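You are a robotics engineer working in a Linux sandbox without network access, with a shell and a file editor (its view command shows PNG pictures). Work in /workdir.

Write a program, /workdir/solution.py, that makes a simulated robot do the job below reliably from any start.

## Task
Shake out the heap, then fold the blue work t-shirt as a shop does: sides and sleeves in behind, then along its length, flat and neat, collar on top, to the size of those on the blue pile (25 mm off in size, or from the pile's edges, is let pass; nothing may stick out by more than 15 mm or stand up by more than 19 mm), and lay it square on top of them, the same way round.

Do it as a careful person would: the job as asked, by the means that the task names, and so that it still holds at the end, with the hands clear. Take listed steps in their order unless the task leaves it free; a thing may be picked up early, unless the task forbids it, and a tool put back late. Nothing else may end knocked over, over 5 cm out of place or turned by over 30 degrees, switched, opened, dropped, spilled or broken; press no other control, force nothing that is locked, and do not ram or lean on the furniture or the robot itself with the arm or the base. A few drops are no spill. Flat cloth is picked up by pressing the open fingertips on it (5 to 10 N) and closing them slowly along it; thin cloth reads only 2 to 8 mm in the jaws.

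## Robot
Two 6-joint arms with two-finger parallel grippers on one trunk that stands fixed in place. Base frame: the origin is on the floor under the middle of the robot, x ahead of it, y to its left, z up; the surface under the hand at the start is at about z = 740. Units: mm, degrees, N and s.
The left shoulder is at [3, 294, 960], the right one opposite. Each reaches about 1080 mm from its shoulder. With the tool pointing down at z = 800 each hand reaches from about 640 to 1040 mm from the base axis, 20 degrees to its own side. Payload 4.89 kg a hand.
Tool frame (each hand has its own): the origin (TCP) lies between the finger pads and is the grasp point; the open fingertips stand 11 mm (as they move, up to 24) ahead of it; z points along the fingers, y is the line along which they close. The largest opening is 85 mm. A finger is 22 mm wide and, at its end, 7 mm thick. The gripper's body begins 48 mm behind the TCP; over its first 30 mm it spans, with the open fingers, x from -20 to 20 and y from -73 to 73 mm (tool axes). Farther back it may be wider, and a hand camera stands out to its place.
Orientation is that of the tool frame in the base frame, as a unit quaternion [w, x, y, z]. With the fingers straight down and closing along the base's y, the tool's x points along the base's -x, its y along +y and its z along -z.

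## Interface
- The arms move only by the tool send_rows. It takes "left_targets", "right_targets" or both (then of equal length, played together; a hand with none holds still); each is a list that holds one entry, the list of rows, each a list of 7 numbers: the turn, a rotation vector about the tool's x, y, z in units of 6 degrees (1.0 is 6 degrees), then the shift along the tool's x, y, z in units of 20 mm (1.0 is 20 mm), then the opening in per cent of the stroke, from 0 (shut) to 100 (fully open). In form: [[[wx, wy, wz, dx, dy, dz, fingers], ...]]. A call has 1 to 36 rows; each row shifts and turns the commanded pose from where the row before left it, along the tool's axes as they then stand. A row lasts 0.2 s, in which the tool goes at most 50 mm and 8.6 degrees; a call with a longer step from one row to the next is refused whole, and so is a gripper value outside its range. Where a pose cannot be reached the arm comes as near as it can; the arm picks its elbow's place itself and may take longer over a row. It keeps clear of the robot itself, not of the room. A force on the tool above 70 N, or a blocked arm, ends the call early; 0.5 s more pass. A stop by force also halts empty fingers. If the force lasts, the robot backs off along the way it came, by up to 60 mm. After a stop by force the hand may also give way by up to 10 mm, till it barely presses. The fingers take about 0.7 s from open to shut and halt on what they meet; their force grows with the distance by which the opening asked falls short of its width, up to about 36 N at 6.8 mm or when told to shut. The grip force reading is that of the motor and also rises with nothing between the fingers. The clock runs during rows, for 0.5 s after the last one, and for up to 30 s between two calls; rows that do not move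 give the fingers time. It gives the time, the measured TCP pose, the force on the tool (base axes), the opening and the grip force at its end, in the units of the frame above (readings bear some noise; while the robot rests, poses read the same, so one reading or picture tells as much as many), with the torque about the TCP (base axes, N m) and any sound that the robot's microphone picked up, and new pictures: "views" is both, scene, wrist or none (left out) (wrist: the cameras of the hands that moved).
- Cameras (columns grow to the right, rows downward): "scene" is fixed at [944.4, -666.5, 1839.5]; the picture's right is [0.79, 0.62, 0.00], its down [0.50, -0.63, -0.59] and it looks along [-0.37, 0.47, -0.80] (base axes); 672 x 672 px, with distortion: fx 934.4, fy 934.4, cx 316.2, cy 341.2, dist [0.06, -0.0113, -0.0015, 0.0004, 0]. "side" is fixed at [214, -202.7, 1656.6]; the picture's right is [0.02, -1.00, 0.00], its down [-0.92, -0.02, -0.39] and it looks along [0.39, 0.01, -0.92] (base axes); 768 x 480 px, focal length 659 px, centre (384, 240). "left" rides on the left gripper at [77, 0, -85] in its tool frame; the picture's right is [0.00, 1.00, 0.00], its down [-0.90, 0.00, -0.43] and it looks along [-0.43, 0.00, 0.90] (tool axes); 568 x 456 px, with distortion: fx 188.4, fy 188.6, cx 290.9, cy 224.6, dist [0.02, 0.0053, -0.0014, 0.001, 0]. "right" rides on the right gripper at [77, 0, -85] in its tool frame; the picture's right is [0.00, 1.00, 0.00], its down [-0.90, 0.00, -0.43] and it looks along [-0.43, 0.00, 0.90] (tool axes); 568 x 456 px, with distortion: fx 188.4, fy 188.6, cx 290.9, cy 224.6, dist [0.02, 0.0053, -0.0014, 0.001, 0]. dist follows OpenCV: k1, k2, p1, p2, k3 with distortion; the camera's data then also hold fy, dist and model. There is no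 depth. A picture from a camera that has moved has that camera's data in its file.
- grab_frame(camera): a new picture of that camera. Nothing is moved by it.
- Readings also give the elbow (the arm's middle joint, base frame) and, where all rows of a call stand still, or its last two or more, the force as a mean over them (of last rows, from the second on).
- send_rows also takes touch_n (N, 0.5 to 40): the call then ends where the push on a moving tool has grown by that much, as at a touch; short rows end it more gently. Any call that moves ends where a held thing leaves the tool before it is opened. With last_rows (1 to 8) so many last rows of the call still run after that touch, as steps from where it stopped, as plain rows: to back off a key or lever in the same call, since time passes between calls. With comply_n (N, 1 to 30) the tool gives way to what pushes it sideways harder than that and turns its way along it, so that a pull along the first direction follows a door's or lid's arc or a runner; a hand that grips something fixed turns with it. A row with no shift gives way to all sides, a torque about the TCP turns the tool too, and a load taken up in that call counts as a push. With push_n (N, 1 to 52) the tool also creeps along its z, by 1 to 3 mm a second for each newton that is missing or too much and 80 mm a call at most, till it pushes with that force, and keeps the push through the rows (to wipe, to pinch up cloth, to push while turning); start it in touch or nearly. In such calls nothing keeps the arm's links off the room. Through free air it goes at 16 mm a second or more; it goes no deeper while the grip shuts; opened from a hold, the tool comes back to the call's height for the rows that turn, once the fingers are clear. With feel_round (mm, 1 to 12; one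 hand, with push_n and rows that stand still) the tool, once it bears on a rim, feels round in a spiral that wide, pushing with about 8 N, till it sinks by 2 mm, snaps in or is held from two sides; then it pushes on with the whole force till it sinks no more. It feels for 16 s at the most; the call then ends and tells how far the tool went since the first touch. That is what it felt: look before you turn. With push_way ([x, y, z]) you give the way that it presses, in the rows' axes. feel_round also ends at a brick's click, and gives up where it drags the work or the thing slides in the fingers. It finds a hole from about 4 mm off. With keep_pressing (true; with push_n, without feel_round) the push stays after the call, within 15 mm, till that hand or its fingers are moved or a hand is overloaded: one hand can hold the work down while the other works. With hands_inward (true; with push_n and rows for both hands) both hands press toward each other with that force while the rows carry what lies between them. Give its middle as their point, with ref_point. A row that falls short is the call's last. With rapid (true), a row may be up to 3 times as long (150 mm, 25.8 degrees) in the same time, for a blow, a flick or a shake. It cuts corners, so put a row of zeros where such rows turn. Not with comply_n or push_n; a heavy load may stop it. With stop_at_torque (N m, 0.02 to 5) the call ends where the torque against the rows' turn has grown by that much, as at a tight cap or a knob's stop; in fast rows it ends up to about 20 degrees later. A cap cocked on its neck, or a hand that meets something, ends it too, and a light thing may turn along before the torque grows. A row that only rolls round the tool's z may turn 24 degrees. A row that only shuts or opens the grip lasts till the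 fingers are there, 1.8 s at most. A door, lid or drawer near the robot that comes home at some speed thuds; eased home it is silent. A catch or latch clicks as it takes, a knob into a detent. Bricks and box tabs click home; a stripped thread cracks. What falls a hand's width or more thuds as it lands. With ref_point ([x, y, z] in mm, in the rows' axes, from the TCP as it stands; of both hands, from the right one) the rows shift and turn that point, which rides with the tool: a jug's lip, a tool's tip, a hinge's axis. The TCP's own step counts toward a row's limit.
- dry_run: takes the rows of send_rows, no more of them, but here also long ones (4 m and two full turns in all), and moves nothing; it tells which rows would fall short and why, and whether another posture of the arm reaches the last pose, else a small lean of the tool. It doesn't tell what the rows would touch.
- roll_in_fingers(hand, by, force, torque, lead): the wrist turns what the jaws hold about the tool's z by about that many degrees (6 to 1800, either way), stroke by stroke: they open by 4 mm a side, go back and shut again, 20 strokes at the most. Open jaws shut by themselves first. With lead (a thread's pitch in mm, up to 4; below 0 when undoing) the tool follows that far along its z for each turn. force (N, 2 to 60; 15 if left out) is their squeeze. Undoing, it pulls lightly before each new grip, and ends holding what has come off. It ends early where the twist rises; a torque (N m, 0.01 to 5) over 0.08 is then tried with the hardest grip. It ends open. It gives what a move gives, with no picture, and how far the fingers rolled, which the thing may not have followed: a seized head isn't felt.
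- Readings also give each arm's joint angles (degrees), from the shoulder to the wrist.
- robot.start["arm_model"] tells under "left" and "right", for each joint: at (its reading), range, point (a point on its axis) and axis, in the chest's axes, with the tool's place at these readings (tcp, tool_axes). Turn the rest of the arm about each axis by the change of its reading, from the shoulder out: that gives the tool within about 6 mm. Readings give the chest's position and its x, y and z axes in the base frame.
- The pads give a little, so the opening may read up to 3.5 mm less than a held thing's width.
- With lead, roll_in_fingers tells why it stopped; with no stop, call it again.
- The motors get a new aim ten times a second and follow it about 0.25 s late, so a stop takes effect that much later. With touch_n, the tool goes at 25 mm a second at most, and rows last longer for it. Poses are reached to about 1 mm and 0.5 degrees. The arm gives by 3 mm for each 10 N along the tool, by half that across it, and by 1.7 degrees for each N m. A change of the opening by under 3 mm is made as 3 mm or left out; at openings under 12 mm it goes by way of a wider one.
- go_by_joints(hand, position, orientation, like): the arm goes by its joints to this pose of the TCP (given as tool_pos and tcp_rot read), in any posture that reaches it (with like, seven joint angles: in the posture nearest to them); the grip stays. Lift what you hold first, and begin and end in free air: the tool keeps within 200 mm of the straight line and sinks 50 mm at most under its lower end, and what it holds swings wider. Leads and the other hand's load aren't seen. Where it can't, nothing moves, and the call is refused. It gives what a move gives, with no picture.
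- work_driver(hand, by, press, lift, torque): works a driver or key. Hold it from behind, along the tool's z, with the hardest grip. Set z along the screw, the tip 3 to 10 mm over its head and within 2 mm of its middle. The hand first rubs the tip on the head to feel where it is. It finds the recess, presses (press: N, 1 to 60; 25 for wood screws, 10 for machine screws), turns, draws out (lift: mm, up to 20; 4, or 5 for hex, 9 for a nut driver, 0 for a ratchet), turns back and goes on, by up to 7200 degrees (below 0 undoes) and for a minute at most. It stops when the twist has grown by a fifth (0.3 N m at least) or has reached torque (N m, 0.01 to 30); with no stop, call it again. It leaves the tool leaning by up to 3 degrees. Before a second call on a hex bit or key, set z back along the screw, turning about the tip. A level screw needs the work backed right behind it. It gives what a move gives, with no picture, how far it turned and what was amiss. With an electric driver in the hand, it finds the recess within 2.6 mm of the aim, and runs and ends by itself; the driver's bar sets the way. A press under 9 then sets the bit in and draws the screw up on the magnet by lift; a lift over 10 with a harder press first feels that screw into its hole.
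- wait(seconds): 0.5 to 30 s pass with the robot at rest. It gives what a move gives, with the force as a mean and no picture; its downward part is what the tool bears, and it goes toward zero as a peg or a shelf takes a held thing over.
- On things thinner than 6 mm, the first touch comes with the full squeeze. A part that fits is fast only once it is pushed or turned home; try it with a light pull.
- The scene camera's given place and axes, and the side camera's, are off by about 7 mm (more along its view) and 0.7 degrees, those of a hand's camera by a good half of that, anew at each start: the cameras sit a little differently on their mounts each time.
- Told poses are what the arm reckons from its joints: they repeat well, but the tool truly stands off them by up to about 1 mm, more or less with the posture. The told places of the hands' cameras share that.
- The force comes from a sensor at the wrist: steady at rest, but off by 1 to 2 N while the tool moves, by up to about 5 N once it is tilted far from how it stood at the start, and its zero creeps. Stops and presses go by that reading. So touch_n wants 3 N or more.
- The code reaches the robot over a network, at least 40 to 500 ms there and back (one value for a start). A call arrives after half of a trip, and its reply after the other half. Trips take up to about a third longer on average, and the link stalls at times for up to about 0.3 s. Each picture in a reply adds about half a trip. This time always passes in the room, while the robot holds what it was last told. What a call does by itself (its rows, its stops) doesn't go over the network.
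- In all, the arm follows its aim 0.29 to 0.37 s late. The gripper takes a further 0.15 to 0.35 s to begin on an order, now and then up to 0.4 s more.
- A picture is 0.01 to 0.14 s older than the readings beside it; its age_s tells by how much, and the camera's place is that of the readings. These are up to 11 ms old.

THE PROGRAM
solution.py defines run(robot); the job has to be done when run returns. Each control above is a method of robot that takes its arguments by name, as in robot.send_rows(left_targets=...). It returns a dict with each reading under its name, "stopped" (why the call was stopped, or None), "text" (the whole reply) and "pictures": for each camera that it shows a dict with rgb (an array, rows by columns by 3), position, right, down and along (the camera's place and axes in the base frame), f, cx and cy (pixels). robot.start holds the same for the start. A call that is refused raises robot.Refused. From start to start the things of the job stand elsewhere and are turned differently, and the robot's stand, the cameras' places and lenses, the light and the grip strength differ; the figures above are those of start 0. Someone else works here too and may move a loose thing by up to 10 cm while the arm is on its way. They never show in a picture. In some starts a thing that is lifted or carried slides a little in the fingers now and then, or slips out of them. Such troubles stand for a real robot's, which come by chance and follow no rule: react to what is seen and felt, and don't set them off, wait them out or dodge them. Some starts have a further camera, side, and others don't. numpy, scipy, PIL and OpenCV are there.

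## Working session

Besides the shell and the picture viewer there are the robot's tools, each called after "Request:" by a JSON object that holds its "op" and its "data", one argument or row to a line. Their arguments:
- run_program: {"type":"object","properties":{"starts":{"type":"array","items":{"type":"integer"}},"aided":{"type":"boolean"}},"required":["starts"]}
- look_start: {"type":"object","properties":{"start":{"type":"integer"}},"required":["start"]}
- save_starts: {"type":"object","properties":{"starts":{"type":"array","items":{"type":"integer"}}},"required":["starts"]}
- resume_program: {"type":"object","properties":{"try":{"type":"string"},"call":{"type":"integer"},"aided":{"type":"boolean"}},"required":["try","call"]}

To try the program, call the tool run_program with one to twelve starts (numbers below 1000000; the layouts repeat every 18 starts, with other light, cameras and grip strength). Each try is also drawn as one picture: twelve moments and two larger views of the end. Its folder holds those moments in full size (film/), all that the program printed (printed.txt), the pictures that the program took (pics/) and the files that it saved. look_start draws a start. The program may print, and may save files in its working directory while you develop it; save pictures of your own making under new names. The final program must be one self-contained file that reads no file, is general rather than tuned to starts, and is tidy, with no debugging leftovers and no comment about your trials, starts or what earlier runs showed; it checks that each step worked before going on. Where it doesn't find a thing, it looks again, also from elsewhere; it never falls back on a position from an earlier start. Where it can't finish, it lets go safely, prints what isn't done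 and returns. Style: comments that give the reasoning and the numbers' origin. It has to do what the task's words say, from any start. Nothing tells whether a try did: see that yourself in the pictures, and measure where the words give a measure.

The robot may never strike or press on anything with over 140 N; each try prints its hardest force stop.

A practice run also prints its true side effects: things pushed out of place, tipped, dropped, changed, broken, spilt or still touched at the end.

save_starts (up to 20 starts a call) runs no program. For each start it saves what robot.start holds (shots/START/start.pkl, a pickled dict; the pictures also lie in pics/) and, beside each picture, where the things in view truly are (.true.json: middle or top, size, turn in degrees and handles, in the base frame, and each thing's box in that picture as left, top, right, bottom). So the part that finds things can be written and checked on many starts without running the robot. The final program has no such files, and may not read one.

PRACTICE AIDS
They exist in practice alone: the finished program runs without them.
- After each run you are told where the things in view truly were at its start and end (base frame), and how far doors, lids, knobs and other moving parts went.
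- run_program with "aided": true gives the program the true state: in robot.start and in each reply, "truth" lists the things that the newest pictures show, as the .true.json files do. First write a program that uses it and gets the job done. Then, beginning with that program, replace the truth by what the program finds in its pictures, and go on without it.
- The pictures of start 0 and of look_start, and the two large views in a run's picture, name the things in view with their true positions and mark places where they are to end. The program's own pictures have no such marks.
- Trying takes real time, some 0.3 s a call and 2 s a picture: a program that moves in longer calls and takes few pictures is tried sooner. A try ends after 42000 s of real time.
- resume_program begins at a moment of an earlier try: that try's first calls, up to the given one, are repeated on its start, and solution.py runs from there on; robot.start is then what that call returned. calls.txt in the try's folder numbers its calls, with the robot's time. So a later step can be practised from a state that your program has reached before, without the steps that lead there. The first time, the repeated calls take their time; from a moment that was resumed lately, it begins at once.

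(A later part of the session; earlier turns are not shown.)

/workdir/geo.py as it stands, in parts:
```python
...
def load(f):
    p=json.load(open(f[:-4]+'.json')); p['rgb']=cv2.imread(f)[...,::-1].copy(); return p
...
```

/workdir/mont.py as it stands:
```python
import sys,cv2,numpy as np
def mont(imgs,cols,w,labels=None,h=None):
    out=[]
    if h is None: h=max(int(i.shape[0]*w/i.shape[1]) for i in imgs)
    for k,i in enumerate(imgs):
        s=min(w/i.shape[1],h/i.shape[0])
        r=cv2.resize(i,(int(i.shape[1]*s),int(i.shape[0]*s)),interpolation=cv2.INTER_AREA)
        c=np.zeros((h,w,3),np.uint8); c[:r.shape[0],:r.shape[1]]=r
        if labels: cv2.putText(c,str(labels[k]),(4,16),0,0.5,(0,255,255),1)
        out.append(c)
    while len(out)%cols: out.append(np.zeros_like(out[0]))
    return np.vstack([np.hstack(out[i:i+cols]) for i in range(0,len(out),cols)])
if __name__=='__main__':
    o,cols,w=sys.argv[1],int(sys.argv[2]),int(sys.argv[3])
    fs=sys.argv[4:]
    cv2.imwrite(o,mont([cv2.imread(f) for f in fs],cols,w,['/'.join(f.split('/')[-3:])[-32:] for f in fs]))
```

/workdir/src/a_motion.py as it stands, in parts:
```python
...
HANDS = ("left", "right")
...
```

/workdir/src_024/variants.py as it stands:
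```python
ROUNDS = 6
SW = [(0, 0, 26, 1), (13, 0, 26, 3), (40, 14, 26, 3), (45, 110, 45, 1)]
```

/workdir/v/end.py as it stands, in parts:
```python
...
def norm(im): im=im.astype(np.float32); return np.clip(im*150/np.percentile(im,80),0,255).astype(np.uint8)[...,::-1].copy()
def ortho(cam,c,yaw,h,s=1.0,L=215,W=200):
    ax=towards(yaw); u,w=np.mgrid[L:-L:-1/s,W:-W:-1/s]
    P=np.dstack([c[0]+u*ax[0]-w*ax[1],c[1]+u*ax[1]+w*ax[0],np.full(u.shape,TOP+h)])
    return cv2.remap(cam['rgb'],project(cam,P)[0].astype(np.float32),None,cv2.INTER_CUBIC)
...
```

Request:
{"op": "resume_program", "data": {
  "try": "030_start20",
  "call": 43,
  "aided": true
}}

```text
start 20: the program ran to its end; ended at 210 s after 14 calls; force stops 0; side effects: none; picture: runs/034_start20/film.png
truly, at the start (base frame, mm): blue work t-shirt middle [492.0, 78.0, 780.0], its own corners (two of the hem, then the upper outer ends) [[373.0, 85.0, 742.0], [503.0, 97.0, 742.0], [391.0, -29.0, 741.0], [418.0, 146.0, 741.0]], the middle of its top edge [625.0, 54.0, 745.0], 13% lying open; folded blue work t-shirt middle [409.0, -303.0, 769.0], turned -94.0 degrees; folded blue work t-shirt middle [414.0, -316.0, 749.0], turned -96.0 degrees
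truly, at the end (base frame, mm): blue work t-shirt middle [394.0, -321.0, 791.0], its own corners (two of the hem, then the upper outer ends) [[509.0, -263.0, 789.0], [499.0, -427.0, 783.0], [507.0, -351.0, 787.0], [481.0, -334.0, 799.0]], the middle of its top edge [576.0, -340.0, 781.0], 31% lying open; folded blue work t-shirt middle [409.0, -303.0, 769.0], turned -94.0 degrees; folded blue work t-shirt middle [414.0, -316.0, 749.0], turned -96.0 degrees
hang [209.  -4.] neck [215.  -4.] 39.0
wait [209.  -4.] neck [217.  -3.] 39.0
wait [209.  -4.] neck [217.  -3.] 39.0
wait [209.  -4.] neck [217.  -3.] 39.0
0 [174.  -4.] neck [195.  -3.] -28.0
1 [13. -4.] neck [189.  -9.] -37.0
2 [-56.  -3.] neck [193. -12.] -37.0
3 [-156.   -3.] neck [173. -22.] 2.0
end [-112.  243.] neck [169. -25.] 2.0
[]
```

```bash
cd /workdir && python v/end.py 034 | cut -c1-140; cat > v/mid.py <<'E'
import sys,os; sys.path.insert(0,'/workdir')
from vt import *
from v.t2 import PIL
from v.end import ortho,norm
ims=[]
for f in sorted(glob.glob(f'/workdir/runs/{sys.argv[1]}/state*_mid.pkl'))[1:3]:
    last,corner,pile=pickle.load(open(f,'rb')); p=PIL[int(f.split('start')[1].split('/')[0])%18]
    for h in HANDS:
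        im=norm(ortho(last['pictures'][h],p,p[2]+90,45,L=230,W=230)); cv2.rectangle(im,(230-137,230-160),(230+137,230+183),(0,255,255),1); ims.append(im)
e=cv2.imread('/workdir/v/e.png'); ims+= [e[:430],e[430:]]
cv2.imwrite('/workdir/v/m.png',mont(ims,3,460,['']*6))
E
python v/mid.py 034_start20
```

```text
034_start20 top 36.0 mid [-14, -19, 12] neck [169, -25, 2] corners [[167, 113, 11], [-172, 125, 14], [-187, -131, 18], [144, -168, -5]] own 
```

View /workdir/v/m.png

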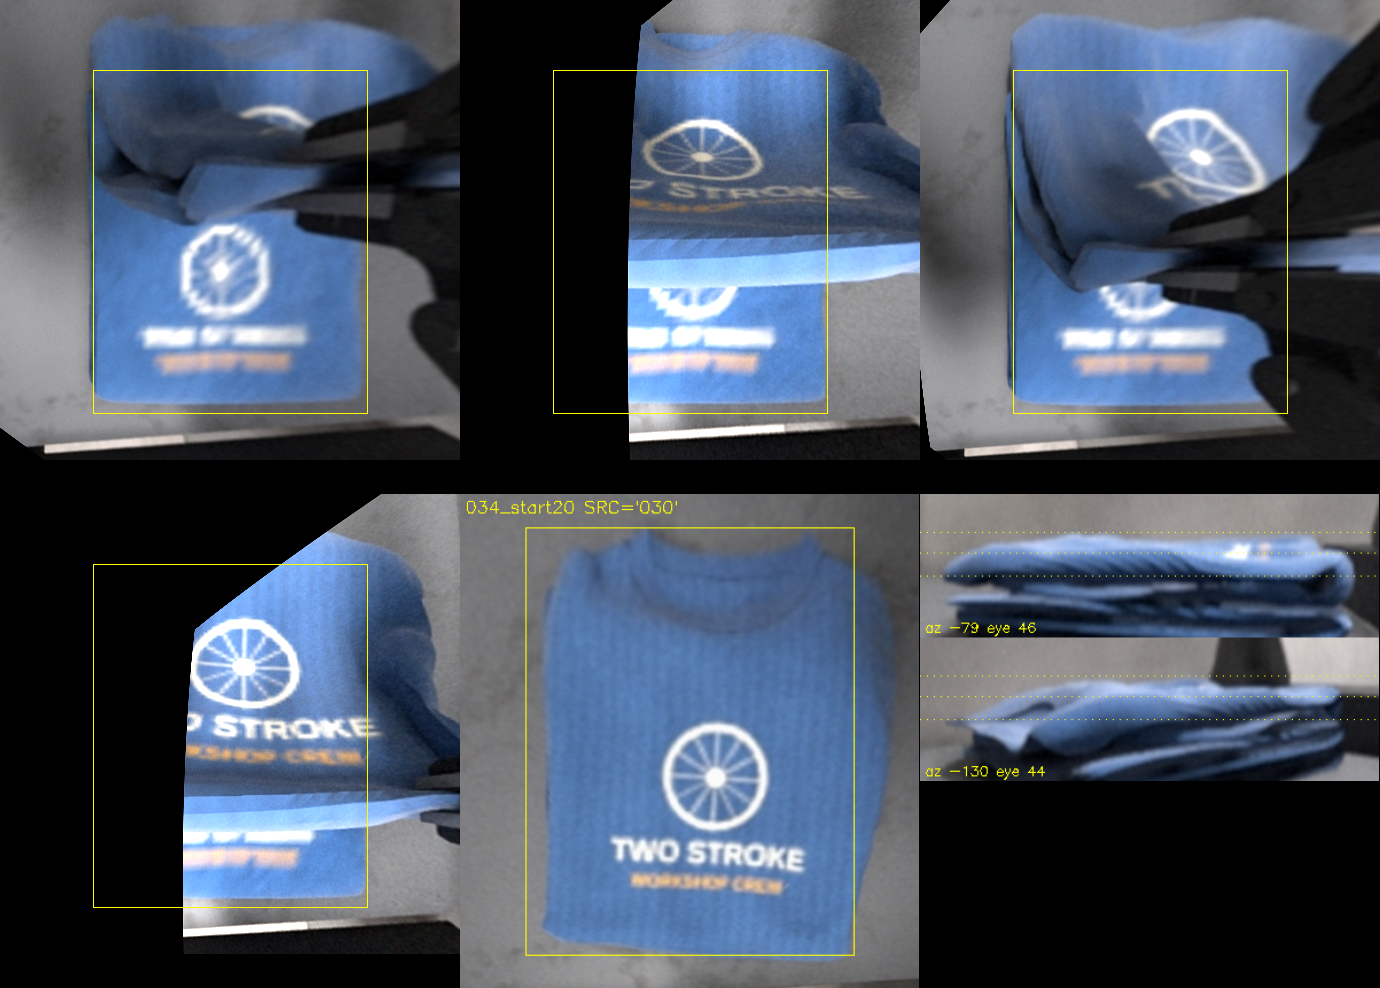

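```bash
cd /workdir && wc -l src/*.py && cat src/d_job.py
```

```text
  290 src/a_motion.py
  109 src/b_vision.py
  188 src/c_find.py
  417 src/d_job.py
    1 src/variants.py
  105 src/z_dev.py
 1110 total


# ---------------------------------------------------------------- handling cloth

PINCH = 44.0        # opening for a pinch: it gathers a pleat that holds, and takes little of the shirt's width
DEEP_PINCH = 64.0   # lower plies slide less than the top one; from this opening all four rise into the jaws
PRESS = 8.0         # N, within the 5 to 10 that flat cloth calls for
LOOSE = 26.0
SWEEP = None
LENS, LENS_DOWN = V([77.0, 0.0, -85.0]), V([-0.90, 0.0, -0.43])      # a hand camera in its tool's axes
INSET = 20.0        # a pinch this far from an edge is safely on the cloth, and the rim is too short to flop over


class Handler:
    """Looks at the table, pinches cloth and carries it."""

    def __init__(self, robot):
        self.robot, self.arms = robot, Arms(robot)
        self.pile, self.table, self.cloth, self.holding = None, None, None, set()
        self.span, self.twist = 0.0, {}

    def spot(self, x, y):
        """A place on the table, from its near left corner."""
        return self.arms.corner + V([x, y])

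    def go(self, *legs, **options):
        stopped = self.arms.move(*legs, **options)["stopped"]
        # Cloth reads 2 mm or more in the jaws, empty jaws under 1 mm.
        for hand in sorted(self.holding):
            if self.arms.width(hand) < 1.0:
                raise Trouble(f"the cloth slipped out of the {hand} hand")
        if stopped and "touch_n" not in options:
            raise Trouble(stopped)

    def views(self, hands=HANDS, height=3.0):
        return [View(self.arms.last["pictures"][hand], own_outline(self.arms, hand), height) for hand in hands]

    def lookout(self, hand, x, y):
        """From here a camera sees the table from 245 mm nearer to 420 mm farther, clear of its own fingers.

        Where the arm does not reach so far, the hand stays back and leans more.
        """
        ways = [dict(p=at(self.spot(x - 11 * more, y), 526), axes=posture(0, 10 + more, 0), open=50) for more in (0, 5, 10)]
        return next((way for way in ways if self.arms.cost(hand, way["p"], way["axes"][None])[0] < 2), ways[-1])

    def find_room(self):
        """The start pictures show the table's left edge; a look from higher up then shows all of it."""
        self.arms.corner = V([160.0, find_table(self.views(height=0))[1]])
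        self.go(dict(left=self.lookout("left", 240, -300), right=self.lookout("right", 240, -800)), look=True)
        self.arms.corner = find_table(self.views(height=0))
        self.table = polygon(self.spot(0, 0) + V([[-30, 0], [DEPTH, 0], [DEPTH, -WIDTH], [-30, -WIDTH]]))

    def overview(self, shift=0):
        """Both cameras look at the whole table: finds the pile anew and gives the loose cloth."""
        self.go(dict(left=self.lookout("left", 219 + shift, -250), right=self.lookout("right", 219 + shift, -830)), look=True)
        # The pile's rounded rim shows 9 mm below its top.
        pile = find_pile(Cloth(self.views(["right"], PILE_TOP - 9), self.table), self.pile)
        # The shirt may touch the pile and blur its outline, so a new measure counts only if it is sound or far off.
        if pile and (self.pile is None or abs(pile.width - FOLDED[1]) < 6 or np.linalg.norm(pile.centre - self.pile.centre) > 14):
            self.pile = pile
        if self.pile is None:
            raise Trouble("the blue pile is not to be seen")
        return self.loose_cloth()

    def loose_cloth(self, hands=HANDS):
        self.cloth = Cloth(self.views(hands), self.table, self.pile)
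        # Even the heap covers twice as much.
        if self.cloth.area < 15000:
            raise Trouble("too little of the shirt is to be seen")
        return self.cloth

    def grip_axes(self, grips, turns):
        """Tool axes for pinches {hand: (point, roll)}: fingertips level, and as upright as reach allows."""
        turn, lean = V([(turn, lean) for turn in turns for lean in range(-36, 37, 6)]).T
        ways = {}
        for hand, (point, wanted) in grips.items():
            roll = wanted + turn
            axes = posture(roll, lean, roll)
            fingers = np.minimum(*[self.pile.beyond(point + s * 30 * axes[:, :2, 1]) for s in (-1, 1)])
            ways[hand] = at(point, 3), axes, (1.5 * (lean / 12) ** 2 + (wrap(roll) / 90) ** 2 + (wrap(turn, 180) / 45) ** 2
                                              + (np.maximum(25 - fingers, 0) / 8) ** 2)
        return {hand: ways[hand][1][i] for hand, i in self.arms.easiest(ways).items()}

    def over(self, points, axes, height, opening=PINCH):
        """A leg that puts the open fingertips so high over points; of a leaning pad, 22 mm wide, the lower corner."""
        return {hand: dict(p=at(point, height + 9 * np.hypot(*axes[hand][:2, 2]))
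                           + (HOLD - finger_reach(opening)) * axes[hand][:, 2], axes=axes[hand], open=opening)
                for hand, point in points.items()}

    def hover(self, grips, sights, turns=(0,)):
        """Brings the hands near their pinches, with the given places in sight; gives their axes and what each sees."""
        axes = self.grip_axes(grips, turns)
        leg = self.over({hand: grip[0] for hand, grip in grips.items()}, axes, 85)
        shifts = V([(x, y, z) for x in (-40, 0, 40) for y in (-40, 0, 40) for z in (0, 35, 80)])
        ways = {}
        for hand in grips:
            places = leg[hand]["p"] + shifts
            lens = places + axes[hand] @ (LENS - (0, 0, HOLD))
            # The fingers begin just below the picture's middle, so the places are to lie 25 mm above it.
            below = ((V([at(sight, 0) for sight in sights[hand]]) - lens[:, None]) @ axes[hand] @ LENS_DOWN).max(1)
            ways[hand] = (places, np.tile(axes[hand], (len(shifts), 1, 1)),
                          (np.maximum(below + 25, 0) / 8) ** 2 + (shifts ** 2).sum(1) / 70 ** 2)
        self.go({hand: dict(leg[hand], p=ways[hand][0][i]) for hand, i in self.arms.easiest(ways).items()}, look=True)
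        return axes, {hand: Cloth(self.views([hand]), self.table, self.pile, self.cloth) for hand in grips}

    def pinch(self, points, axes, height=4.0, opening=PINCH):
        """Presses the open fingertips on the cloth and closes them slowly along it."""
        legs = [self.over(points, axes, h, opening) for h in (60, height + 10, height)]
        self.go(*legs)
        for hand in points:
            if np.linalg.norm((self.arms.pos(hand) - legs[-1][hand]["p"])[:2]) > 15:
                raise Trouble(f"the {hand} hand does not reach its place")
        # The tool goes no deeper once the grip shuts, so the push is built up first.
        # Rows that only close would each wait for the fingers; 1 mm to and fro keeps the closing even.
        count = 2 * round(opening / 22)
        steps = [(1.0, 0)] * 4 + [(1 - i / count, (-1) ** i) for i in range(1, count + 1)] + [(0, 0)]
        self.arms.send(points, [[0, 0, 0, shift / 20, 0, 0, part * opening / 0.85] for part, shift in steps], push_n=PRESS)
        # The fingers rub on the table and shut fully only when the push is taken off: the arm has given by 3 mm.
        self.arms.send(points, [[0, 0, 0, 0, 0, -1.5 / 20, 0]] * 2 + [[0] * 7])
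        self.holding |= set(points)
        for hand in points:
            if self.arms.width(hand) < 1.0:
                raise Trouble(f"the {hand} hand caught no cloth")
        middle, angle, self.span = self.grip_line()
        self.twist = {hand: wrap(roll_of(self.arms.axes(hand)) - angle) for hand in HANDS}

    def pinch_tips(self, tips):
        """Pinches ends of the cloth {hand: (end, way out)}, after a second look from close by."""
        axes, close = self.hover({hand: (end - INSET * out, heading(out) + 90) for hand, (end, out) in tips.items()},
                                 {hand: [end, end - INSET * out] for hand, (end, out) in tips.items()},
                                 turns=[half + turn for half in (0, 180) for turn in (0, -22, 22, -45, 45)])
        points = {}
        for hand, (end, out) in tips.items():
            seen, way = close[hand].tip_near(end, out)
            if np.linalg.norm(seen - end) > 45:
                raise Trouble("the cloth is no longer where it was seen")
            points[hand] = seen - INSET * unit(out + way)
        self.pinch(points, axes)

    def grip_line(self):
        """The middle between the hands, the heading from the right one to the left one, and their distance."""
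        left, right = self.arms.pos("left"), self.arms.pos("right")
        return (left + right)[:2] / 2, heading(left - right), float(np.linalg.norm(left - right))

    def line(self, middle, height, angle=90.0, **leg):
        """A leg with both hands on a level line, each keeping its roll to the cloth and its fingers off the pile."""
        for hand, side in zip(HANDS, (1, -1)):
            point = middle + side * self.span / 2 * towards(angle)
            floor = PILE_TOP + 6 if self.pile.beyond(point) < 15 else 0
            leg[hand] = dict(p=at(point, max(height, floor)), roll=wrap(self.twist[hand] + angle))
        return leg

    def stretch(self, most):
        """Draws the hands apart till the cloth between them pulls with 3 N."""
        middle, angle, span = self.grip_line()
        step = np.append(towards(angle), 0) * max(most - span, 4) / 2
        self.go({hand: dict(p=self.arms.pos(hand) + side * step, axes=self.arms.axes(hand))
                 for hand, side in zip(HANDS, (1, -1))}, touch_n=3)
        self.span = self.grip_line()[2]

    def release(self, hands, *legs, way=(0, 0), then=None, look=False):
        """After some last legs: opens, draws the fingers out of the cloth along a level way and rises."""
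        self.holding -= set(hands)
        back = {hand: (legs[-1][hand]["p"] if legs else self.arms.pos(hand)) + np.append(way, 0) for hand in hands}
        # Opened wide at once, the inner finger would push a ridge into the cloth.
        if legs and SWEEP:
            mk = lambda b, r, o, n, axes: dict({h: dict(p=legs[-1][h]["p"] + np.append(b * unit(way), r), open=o, **axes) for h in hands}, rows=n)
            return self.go(*legs, dict(rows=2), *[mk(*w, dict(axes="keep")) for w in SWEEP], mk(SWEEP[-1][0], 110, 45, 1, {}), then)
        self.go(*legs, *[dict(rows=2)] if legs else [], dict({hand: dict(open=LOOSE) for hand in hands}, rows=4),
                dict({hand: dict(p=back[hand] + 40 * UP, axes="keep") for hand in hands}, step=20),
                {hand: dict(p=back[hand] + 110 * UP, open=45) for hand in hands}, *[then] if then else [], look=look)

    def put_down(self):
        """After trouble: lays what still hangs from a hand on the free part of the table; True if there was any."""
        held = [hand for hand in self.holding if self.arms.width(hand) >= 1.0 and self.arms.pos(hand)[2] > TOP + 120]
        self.holding = set()
        if len(held) < 2:
            self.release([hand for hand in HANDS if hand not in held])
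        if held:
            aside = dict(left=self.lookout("left", 219, -200), right=self.lookout("right", 219, -900))
            lanes = dict(left=-220, right=-540)
            self.go(*[dict(aside, **{hand: dict(p=at(self.spot(x, lanes[hand]), height), roll=0) for hand in held})
                      for x, height in ((470, 480), (130, 60))])
            self.release(held)
        return bool(held)


# ---------------------------------------------------------------- the job

ROUNDS = 9
END_H, LAND, TAUT, END_X, SKEW, LINE = 14, 205, 4, -160, 12, 2
STRIP = 256.0       # width after the side folds; hanging for the last fold widens the shoulders to the pile's width
GRIP_AT = 85.0      # the last fold's pinches lie this far from the strip's middle, on the folded-in sides
FOLD_AT = 120.0     # and this far beyond the print's middle, which gives the pile's length


class Job(Handler):

    def __init__(self, robot):
        super().__init__(robot)
        self.best_end, self.tried = None, []     # the heading of a good end to begin with; ends that did not serve

    def first_grip(self, cloth):
        """The end to lift the shirt by: one that the left hand reaches, and that has not failed before."""
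        score = lobe_score(cloth) if self.best_end is None else cloth.points @ towards(self.best_end)
        self.best_end = None
        for _ in range(8):
            end, out = cloth.tip(score - sum(1000 * (np.linalg.norm(cloth.points - p, axis=1) < 70) for p in self.tried))
            self.tried.append(end)
            if self.arms.effort("left", at(end, 6)) < 15:
                return end, out
        raise Trouble("no end of the shirt is within reach")

    def spread(self, cloth):
        """Finds the two sleeves, shakes the shirt out by them and lays it down with the hem away from the robot.

        Hanging from a sleeve, the lowest part is the other sleeve or the far corner of the hem. Held by that as
        well and laid down, either the hem lies open or the other sleeve sticks out ahead, near the right hand.
        """
        self.pinch_tips(dict(left=self.first_grip(cloth)))
        anchor = self.spot(150, -60)
        self.go(dict(left=dict(p=at(self.arms.pos("left"), 130)), right=self.lookout("right", 219, -900)),
                dict(left=dict(p=at(self.spot(400, -540), 766), roll=0)), dict(left={}, rows=2),
                dict(left=dict(p=at(self.spot(360, -480), 666))),
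                dict(left=dict(p=at(anchor, 306)), right=self.lookout("right", 300, -600)), look=True)
        self.tried = []
        cloth = self.loose_cloth(["right"])
        end = cloth.tip(cloth.points @ unit(self.spot(400, -540) - anchor))
        for _ in range(3):
            self.pinch_tips(dict(right=end))
            self.shake_and_lay()
            cloth = self.loose_cloth(["right"])
            end = cloth.tip(cloth.points @ towards(-20))
            # The sleeves' ends are 700 mm apart. With less, or with the end near the left hand, that hand has no sleeve.
            if find_hem(cloth) or self.span < 620 or self.arms.pos("left")[1] - end[0][1] < self.span / 2:
                break
        self.best_end = None if find_hem(cloth) else -20
        self.release(["left"])

    def shake_and_lay(self):
        middle, high = self.spot(310, -500), 616
        # The pinches are at least as far apart along the cloth as they are now.
        self.span, self.twist = self.grip_line()[2] - 20, dict(left=-90, right=-90)
        self.go(dict(right=dict(p=at(self.arms.pos("right"), 80))), self.line(middle, high))
        self.stretch(770)
        self.span -= 30
        strokes = [self.line(middle + (35 * s, 0), high + 40 * s, step=130) for s in (1, -1, 1, -1)]
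        self.go(self.line(middle, high), *[leg for stroke in strokes for leg in (stroke, dict(rows=1))],
                self.line(middle, high), rapid=True)
        self.span += 24
        y = -self.span / 2
        self.go(*[self.line(self.spot(x, y - aside), height) for x, aside, height in ((590, 190, 556), (320, 145, 276), (85, 100, 40))])
        self.release(["right"], then=dict(right=self.lookout("right", 340, -520)), look=True)

    def flat_place(self):
        """Where the neck is to lie and the heading of the hem from it, so that both hands reach the hem."""
        def effort(place):
            body = Rect(place[0] + LENGTH / 2 * towards(place[1]), -towards(place[1]), LENGTH, HEM)
            hem = [("left", -HEM / 2), ("right", HEM / 2), ("right", STRIP / 2)]
            total = sum(self.arms.effort(hand, at(body.point(INSET - LENGTH / 2, aside), 6)) for hand, aside in hem)
            # For the side folds the left hand has to get under the right arm.
            (near, radii, _), (far, _, _) = [arm_shape(hand, at(body.point(side * 300, STRIP / 2), 60), posture(place[1])[None])
                                             for hand, side in zip(HANDS, (1, -1))]
            usual = np.linalg.norm(place[0] - self.spot(50, -370 - 2 * place[1]))
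            return total + crowding(arms_gap(near, far[0], radii))[0] + (place[1] / 8) ** 2 + (usual / 30) ** 2
        # The shirt has to hang in front of the robot's beam, which ends at x = 165.
        return min(((self.spot(x, y - 2 * angle), angle) for x in range(0, 121, 15) for y in (-370, -340)
                    for angle in range(0, -21, -5) if self.spot(x, 0)[0] > 275 or x == 120), key=effort)

    def lay_flat(self, hem):
        """Hangs the shirt from the hem's corners and lays it down collar first, which draws it smooth."""
        ahead = -across(unit(hem[0] - hem[1]))
        self.pinch_tips({hand: (end, unit(ahead + side * across(ahead))) for hand, end, side in zip(HANDS, hem, (1, -1))})
        middle, angle, _ = self.grip_line()
        neck, way = self.flat_place()
        start = max(-90, 235 - neck[0])

        def above(along, height):
            return self.line(neck + along * towards(way), height, way + 90)
        self.go(self.line(middle - 20 * ahead, 96, angle), above(start + 100, 676), above(start, 676))
        self.stretch(HEM)
        # Let go under that pull, a corner would spring back and flip over.
        self.span -= 12
        self.go(above(10, 616), above(LENGTH - 65, 46), above(LENGTH - 25, 6))
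        self.release(HANDS)

    def fold_sides(self, body):
        """Lifts the shirt by its right fold line, so that this side hangs behind, and lays it down in an S.

        The left side lands first, on the way out; the way back lays the chest over it and the right side under it.
        """
        line, right = STRIP / 2 + LINE, across(body.axis)
        ends = dict(left=(body.point(LENGTH / 2 - 20, line), body.axis), right=(body.point(-LENGTH / 2, line), -body.axis))
        axes, close = self.hover({hand: (end - INSET * out, heading(-body.axis)) for hand, (end, out) in ends.items()},
                                 {hand: [end, end + 10 * out] for hand, (end, out) in ends.items()})
        # From close by, the collar's points (68 mm from the middle) and the side seam show where the line runs.
        collar = V([close["left"].tip_near(place, body.axis)[0] for place in body.point(LENGTH / 2 + 10, V([-68, 68]))])
        seam = line + close["right"].edge(body.point(V([50, 80, 110]) - LENGTH / 2, line), right, 160)
        off = dict(left=body.local(collar)[:, 1].mean(), right=np.median(seam) - HEM / 2)
        points = {}
        for hand, (end, out) in ends.items():
            end = end + (off[hand] if abs(off[hand]) < 30 else 0) * right
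            gap = close[hand].edge(end - 55 * out, out, 110)[0] - 55
            if not abs(gap) < 45:
                raise Trouble("the shirt's edge is not where it was seen")
            points[hand] = end + (gap - INSET) * out
        self.pinch(points, axes, 3.0)
        middle, angle, span = self.grip_line()
        angle %= 360
        # The pinches draw some cloth in, and 12 mm more make the line taut.
        self.span = span + 12
        # The hem is to end 12 mm short of the pile, with the left hand still over the table.
        left = min(self.pile.corners()[:, 1].max() + 12 + INSET + self.span, self.spot(0, -20)[1])
        end = V([self.spot(55, 0)[0], min(max(left, self.spot(0, -80)[1]), self.spot(0, -20)[1]) - self.span / 2])
        inward = -across(body.axis)
        turn, low = STRIP + 6, STRIP - 4
        hang = end + (turn + low - 495, 0)
        centre = middle + STRIP / 2 * inward

        def lifted(point, height, part, **leg):
            return self.line(point, height, angle + part * (90 - angle), **leg)

        def laid(ahead, height, **leg):
            return self.line(end + (ahead, 0), height, **leg)
        self.go(lifted(middle, 36, 0, step=20), lifted(middle + 60 * inward + 30 * body.axis, 156, 0.09, step=30),
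                lifted(centre + 0.22 * (hang - centre), 306, 0.33, step=35),
                lifted(centre + 0.65 * (hang - centre), 456, 0.67, step=35), lifted(hang, 526, 1, step=25), dict(rows=4))
        self.go(self.line(hang, 490, step=20), laid(turn, low, step=30), laid(turn - 50, low - 15, step=25),
                laid(20, 30, step=30), laid(0, 6, step=15))
        self.release(HANDS, way=(-20, 0))

    def fold_length(self, cloth, strip):
        """Lifts the strip by its fold line, so that the hem's end hangs behind, and lays both halves on the pile."""
        along = LENGTH / 2 - PRINT - FOLD_AT
        outs = dict(left=across(strip.axis), right=-across(strip.axis))
        places = strip.point(along + np.linspace(-30, 30, 7))
        reach = V([np.median(cloth.edge(places, out, 200)) for out in outs.values()])
        if np.isnan(reach).any():
            reach = np.full(2, strip.width / 2)
        edges = {hand: strip.point(along) + far * outs[hand] for hand, far in zip(HANDS, reach)}
        inset = reach.mean() - GRIP_AT
        axes, close = self.hover({hand: (edges[hand] - inset * out, heading(strip.axis) - 90) for hand, out in outs.items()},
                                 {hand: [edges[hand]] for hand in HANDS})
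        for hand, out in outs.items():
            off = np.median(close[hand].edge(edges[hand] - 50 * out + np.outer([-15, 0, 15], strip.axis), out, 90)) - 50
            if not abs(off) < 25:
                raise Trouble("the strip is no longer where it was seen")
            edges[hand] = edges[hand] + off * out
        points = {hand: (edges["left"] + edges["right"]) / 2 + GRIP_AT * out for hand, out in outs.items()}
        self.pinch(points, axes, 6.0, DEEP_PINCH)
        # The chest and the back alone read 3.5 mm; with the folded-in side they read 5 to 8.
        for _ in range(2):
            thin = [hand for hand in HANDS if self.arms.width(hand) < 4.8]
            if thin:
                self.holding -= set(thin)
                points.update({hand: points[hand] + 10 * outs[hand] for hand in thin})
                self.go(dict({hand: dict(open=DEEP_PINCH) for hand in thin}, rows=3))
                self.pinch({hand: points[hand] for hand in thin}, axes, 6.0, DEEP_PINCH + 8)
        self.span += TAUT
        self.lay_on_pile()

    def lay_on_pile(self, lift=True):
        middle, angle, _ = self.grip_line()
        angle %= 360
        pile = self.pile
        square = heading(pile.axis) + 90

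        def lifted(point, height, part, **leg):
            return self.line(point, height, angle + part * (square - angle), **leg)

        def laid(along, height, **leg):
            aside = np.interp(along, (END_X, LAND), (4, 4 + SKEW))
            return self.line(pile.point(along + 11, aside), PILE_TOP + height, square, **leg)
        hang = pile.point(LAND)
        if lift: self.go(lifted(middle, 40, 0, step=20), lifted(middle, 230, 0, step=35),
                lifted(middle + 0.15 * (hang - middle), 420, 0.28, step=35),
                lifted(middle + 0.78 * (hang - middle), 430, 0.8, step=35),
                laid(LAND, 372, step=20), dict(rows=3))
        self.release(HANDS, laid(LAND, 338, step=15), laid(LAND - 35, 305, step=20), laid(10, 173, step=30),
                     laid(END_X + 42, END_H + 31, step=30), laid(END_X, END_H, step=15),
                     way=-20 * pile.axis, then=dict(left=self.lookout("left", 219, -250)))

    def next_step(self, cloth, afresh):
        """Does what the shirt's present state calls for, or begins afresh; True once it has been laid on the pile."""
        # Lying flat it covers 0.95 of its length times its width, with the shoulders still folded over under 0.8.
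        flat = cloth.area > 0.85 * LENGTH * HEM
        if not afresh:
            strip, body, hem = find_strip(cloth), flat and find_flat(cloth), not flat and find_hem(cloth)
            if strip:
                self.fold_length(cloth, strip)
                return True
            if body or hem:
                self.fold_sides(body) if body else self.lay_flat(hem)
                return False
        if flat:
            # If it lies on its face, beginning with the sleeve on the right turns it over.
            self.best_end = -125 if cloth.print_centre(cloth.mask) is None else 105
        self.spread(cloth)
        return False

    def work(self):
        self.find_room()
        failures = 0
        for _ in range(ROUNDS):
            try:
                if failures and self.put_down():
                    self.best_end = 180
                if self.next_step(self.overview(), failures >= 2):
                    return
                failures = 0
            except Trouble as trouble:
                print(f"Trying again: {trouble}.")
                failures += 1


def run(robot):
    Job(robot).work()
```

```bash
cd /workdir && cat src/z_dev.py src/variants.py build.py; ls queue runs | tail -40
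```

```text
# ======== development hooks
import os, time, traceback, pickle, re
np.set_printoptions(precision=1, suppress=True, linewidth=200)
def log(*a):
    with open('log.txt', 'a') as f: print(*a, file=f)
class DevArms(Arms):
    def plan(s, legs, turn=8.3):
        t0 = time.process_time(); tr, g = super().plan(legs, turn); s.tr = tr; cpu = round(time.process_time() - t0, 1)
        log('  -- rows', len(next(iter(tr.values()))), {k: round(float(v)) for k, v in g.items()}, 'lean', {h: round(float(np.degrees(np.arccos(min(1, min(-x[1][2, 2] for x in v)))))) for h, v in tr.items()}, 'cpu', cpu)
        if g['room'] < 25:
            for h, v in tr.items():
                b, r, _ = arm_shape(h, V([x[0] for x in v]), V([x[1] for x in v])); q = b - V([*s.corner, 0.])
                d = V([np.linalg.norm(np.maximum(np.maximum(lo - q, q - hi), 0), axis=2) - r for lo, hi in ROOM]); k, i, j = np.unravel_index(d.argmin(), d.shape)
                if d.min() < 25: log('     NEAR', h, 'back right rack shelf brL brR bike'.split()[k], 'row', i, 'ball', j, round(d.min()), q[i, j])
        if os.environ.get('TRACE'):
            for h, v in tr.items(): log('     ', h, ' '.join(f'{np.degrees(np.arccos(min(1,-x[1][2, 2]))):.0f}@{heading(x[1][:, 2]):.0f}' for x in v[::3] + v[-1:]))
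        return tr, g
    def note(s, t):
        r = s.last; s.calls = getattr(s, 'calls', 0) + 1
        log('     real', round(time.time() - t), 'clock', r['clock'], r['stopped'] or '', [l for l in r['text'].split('\n') if re.search('reach|leant|sound|left the', l)] or '')
        for h in HANDS: log('     ', h, s.pos(h) - V([*s.corner, TOP]), 'err', s.pos(h) - s.tr[h][-1][0] if h in s.tr else '', 'F', r[h + '_force'], 'w', r[h + '_gripper_width'], r[h + '_grasp_force'])
        for o in r.get('truth') or []:
            if o['name'] == 'blue work t-shirt': log('      truth', (V(o['own_corners']) - V([*s.corner, TOP])).astype(int).tolist(), 'neck', V(o['neck']) - V([*s.corner, TOP]), 'open', o['lies_open'], 'top', o['top_z'] - TOP)
    def move(s, *legs, **kw):
        t = time.time(); r = super().move(*legs, **kw); s.note(t); return r
    def send(s, *a, **kw):
        t = time.time(); super().send(*a, **kw); log('  -- send', kw); s.note(t)
COUNT = [0]
def snap(job, cloth, name, marks=(), rects=(), views=None):
    COUNT[0] += 1
    vs = views or cloth.dev_views
    w = V([v.seen + 0.02 for v in vs])[..., None]
    im = np.ascontiguousarray((V([v.rgb for v in vs]) * w).sum(0) / w.sum(0) * (0.6 + 0.6 * cloth.seen[..., None]))
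    im[cloth.mask ^ morph(cloth.mask, cv2.MORPH_ERODE, 2)] = (255, 0, 0)
    for r in [job.pile, *rects]:
        if r: cv2.polylines(im, [np.round(cell(r.corners())).astype(np.int32)], True, (255, 255, 0), 1)
    for m in marks: cv2.circle(im, tuple(int(round(v)) for v in cell(m)), 3, (0, 255, 0), -1)
    (c0, r0), (c1, r1) = cell(job.spot(-60, -1120)).astype(int), cell(job.spot(820, 50)).astype(int)
    cv2.imwrite(f'look{COUNT[0]:02d}_{name}.png', np.clip(im[max(r0, 0):r1, max(c0, 0):c1], 0, 255).astype(np.uint8)[::-1, ::-1, ::-1])
_init = Cloth.__init__
def _keep(s, views, *a, **k): _init(s, views, *a, **k); s.dev_views = views
Cloth.__init__ = _keep
class DevJob(Job):
    def __init__(s, robot):
        super().__init__(robot); s.arms = DevArms(robot)
    def keep(s, name): pickle.dump((s.arms.last, s.arms.corner, s.pile and vars(s.pile)), open(f'state{COUNT[0]:02d}_{name}.pkl', 'wb'))
    def overview(s, *a):
        c = super().overview(*a); hem = find_hem(c) if c.area else None
        strip = c.area and find_strip(c); body = c.area > 266000 and find_flat(c)
        snap(s, c, 'over', hem or (), [r for r in (strip, body) if r]); s.keep('over')
        log('OVERVIEW', COUNT[0], 'corner', s.arms.corner, 'pile', s.pile.centre, round(heading(s.pile.axis), 1), round(s.pile.length), round(s.pile.width), 'area', c.area, 'hem', hem, *[(n, r.centre - s.arms.corner, round(heading(r.axis), 1), round(r.width)) for n, r in (('strip', strip), ('body', body)) if r])
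        return c
    def loose_cloth(s, hands=HANDS):
        c = super().loose_cloth(hands)
        if len(hands) == 2: return c
        snap(s, c, 'loose', find_hem(c) or ()); s.keep('loose'); log('LOOSE', COUNT[0], c.area, find_hem(c)); return c
    def pinch(s, points, axes, *a, **k):
        log('PINCH', {h: (p - s.arms.corner, round(roll_of(axes[h]))) for h, p in points.items()}); super().pinch(points, axes, *a, **k)
    def hover(s, grips, *a, **k):
        log('HOVER', {h: (g[0] - s.arms.corner, round(g[1])) for h, g in grips.items()}); r = super().hover(grips, *a, **k); s.keep('hover'); return r
for _n in ('spread', 'shake_and_lay', 'lay_flat', 'fold_sides', 'fold_length', 'put_down'):
    def _wrap(n):
        def f(s, *a):
            log('=====', n, time.strftime('%T')); STEPS.append(n[:8]); return getattr(Job, n)(s, *a)
        return f
    setattr(DevJob, _n, _wrap(_n))
STEPS = []
def from_hang(job):
    job.holding = set(HANDS); _, angle, job.span = job.grip_line(); job.span = globals().get('SPAN', job.span)
    job.twist = {h: wrap(roll_of(job.arms.axes(h)) - angle) for h in HANDS}
    job.lay_on_pile(lift=job.arms.pos('left')[2] < TOP + 100)
def run(robot):
    import glob
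    start = int(re.search(r'start(\d+)', os.getcwd()).group(1))
    G = globals(); G['start'] = start
    exec(open('/workdir/src/variants.py').read(), G)
    for f in sorted(glob.glob(f'/workdir/queue/{start}_*.py')):
        try: os.rename(f, 'variant.py')
        except OSError:
            try: __import__('shutil').move(f, 'variant.py')
            except OSError: continue
        log('VARIANT', f, open('variant.py').read()); exec(open('variant.py').read(), G); break
    job = G.get('JOB', DevJob)(robot)
    try:
        if robot.start['clock'] > 0:
            _, job.arms.corner, pile = pickle.load(open(sorted(glob.glob(f"/workdir/runs/{G.get('SRC', '019')}_start{start}/state*_over.pkl"))[-1], 'rb'))
            job.pile = Rect(**pile); job.table = polygon(job.spot(0, 0) + V([[-30, 0], [DEPTH, 0], [DEPTH, -WIDTH], [-30, -WIDTH]]))
            job.find_room = lambda: None
        G['experiment'](job) if 'experiment' in G else job.work()
        final_look(job)
    except Exception:
        log(traceback.format_exc()); print(traceback.format_exc()[-300:])
    print(STEPS)
def final_look(job):
    x, y = job.pile.centre - job.arms.corner
    COUNT[0] += 1
    job.go(dict(left=job.lookout("left", 219, -200), right=dict(p=at(job.spot(x - 20, y), 420), axes=posture(0, 8, 0), open=85)), look=True); job.keep('end')
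    for n, azs in (('side', range(-100, -79, 5)), ('diag', [*range(-150, -124, 5), *range(-55, -34, 5)])):
        park = dict(left=job.lookout("left", 219, -200), right=job.lookout("right", 219, -900))
        ways = [(h, dict(p=at(job.pile.centre - (290 if n == 'side' else 330) * towards(az), 135 if lean > 70 else 112), axes=posture(az, lean, az), open=85)) for h in HANDS for az in azs for lean in (78, 66)]
        h, pose = min(ways, key=lambda w: job.arms.pair_costs({w[0]: (w[1]['p'], w[1]['axes'][None], 0), OTHER[w[0]]: (park[OTHER[w[0]]]['p'], park[OTHER[w[0]]]['axes'][None], 0)})[0, 0] - w[1]['axes'][2, 2] * 5)
        job.go({OTHER[h]: park[OTHER[h]]}, {h: dict(pose, p=pose['p'] + (0, 0, 120))}, {h: pose}, look=True); job.arms.last['hand'] = h; job.keep(n)
        job.go({h: dict(pose, p=pose['p'] + (0, 0, 120))})
ROUNDS = 5
import sys
parts=[open(f'/workdir/src/{f}.py').read() for f in ('a_motion','b_vision','c_find','d_job')]
s=''.join(parts)
if 'final' not in sys.argv: s+=open('/workdir/src/z_dev.py').read()
open('/workdir/solution.py','w').write(s)
022_start2
023_start0
023_start1
023_start12
023_start17
023_start3
023_start4
024_start18
024_start19
024_start21
024_start22
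024_start23
024_start24
024_start26
024_start27
024_start29
024_start30
024_start34
024_start35
025_start21
026_start12
027_start28
027_start31
027_start36
027_start39
027_start47
027_start48
028_start48
029_start19
029_start48
030_start20
030_start32
030_start40
030_start45
030_start52
030_start66
031_start20
032_start20
033_start20
034_start20
```

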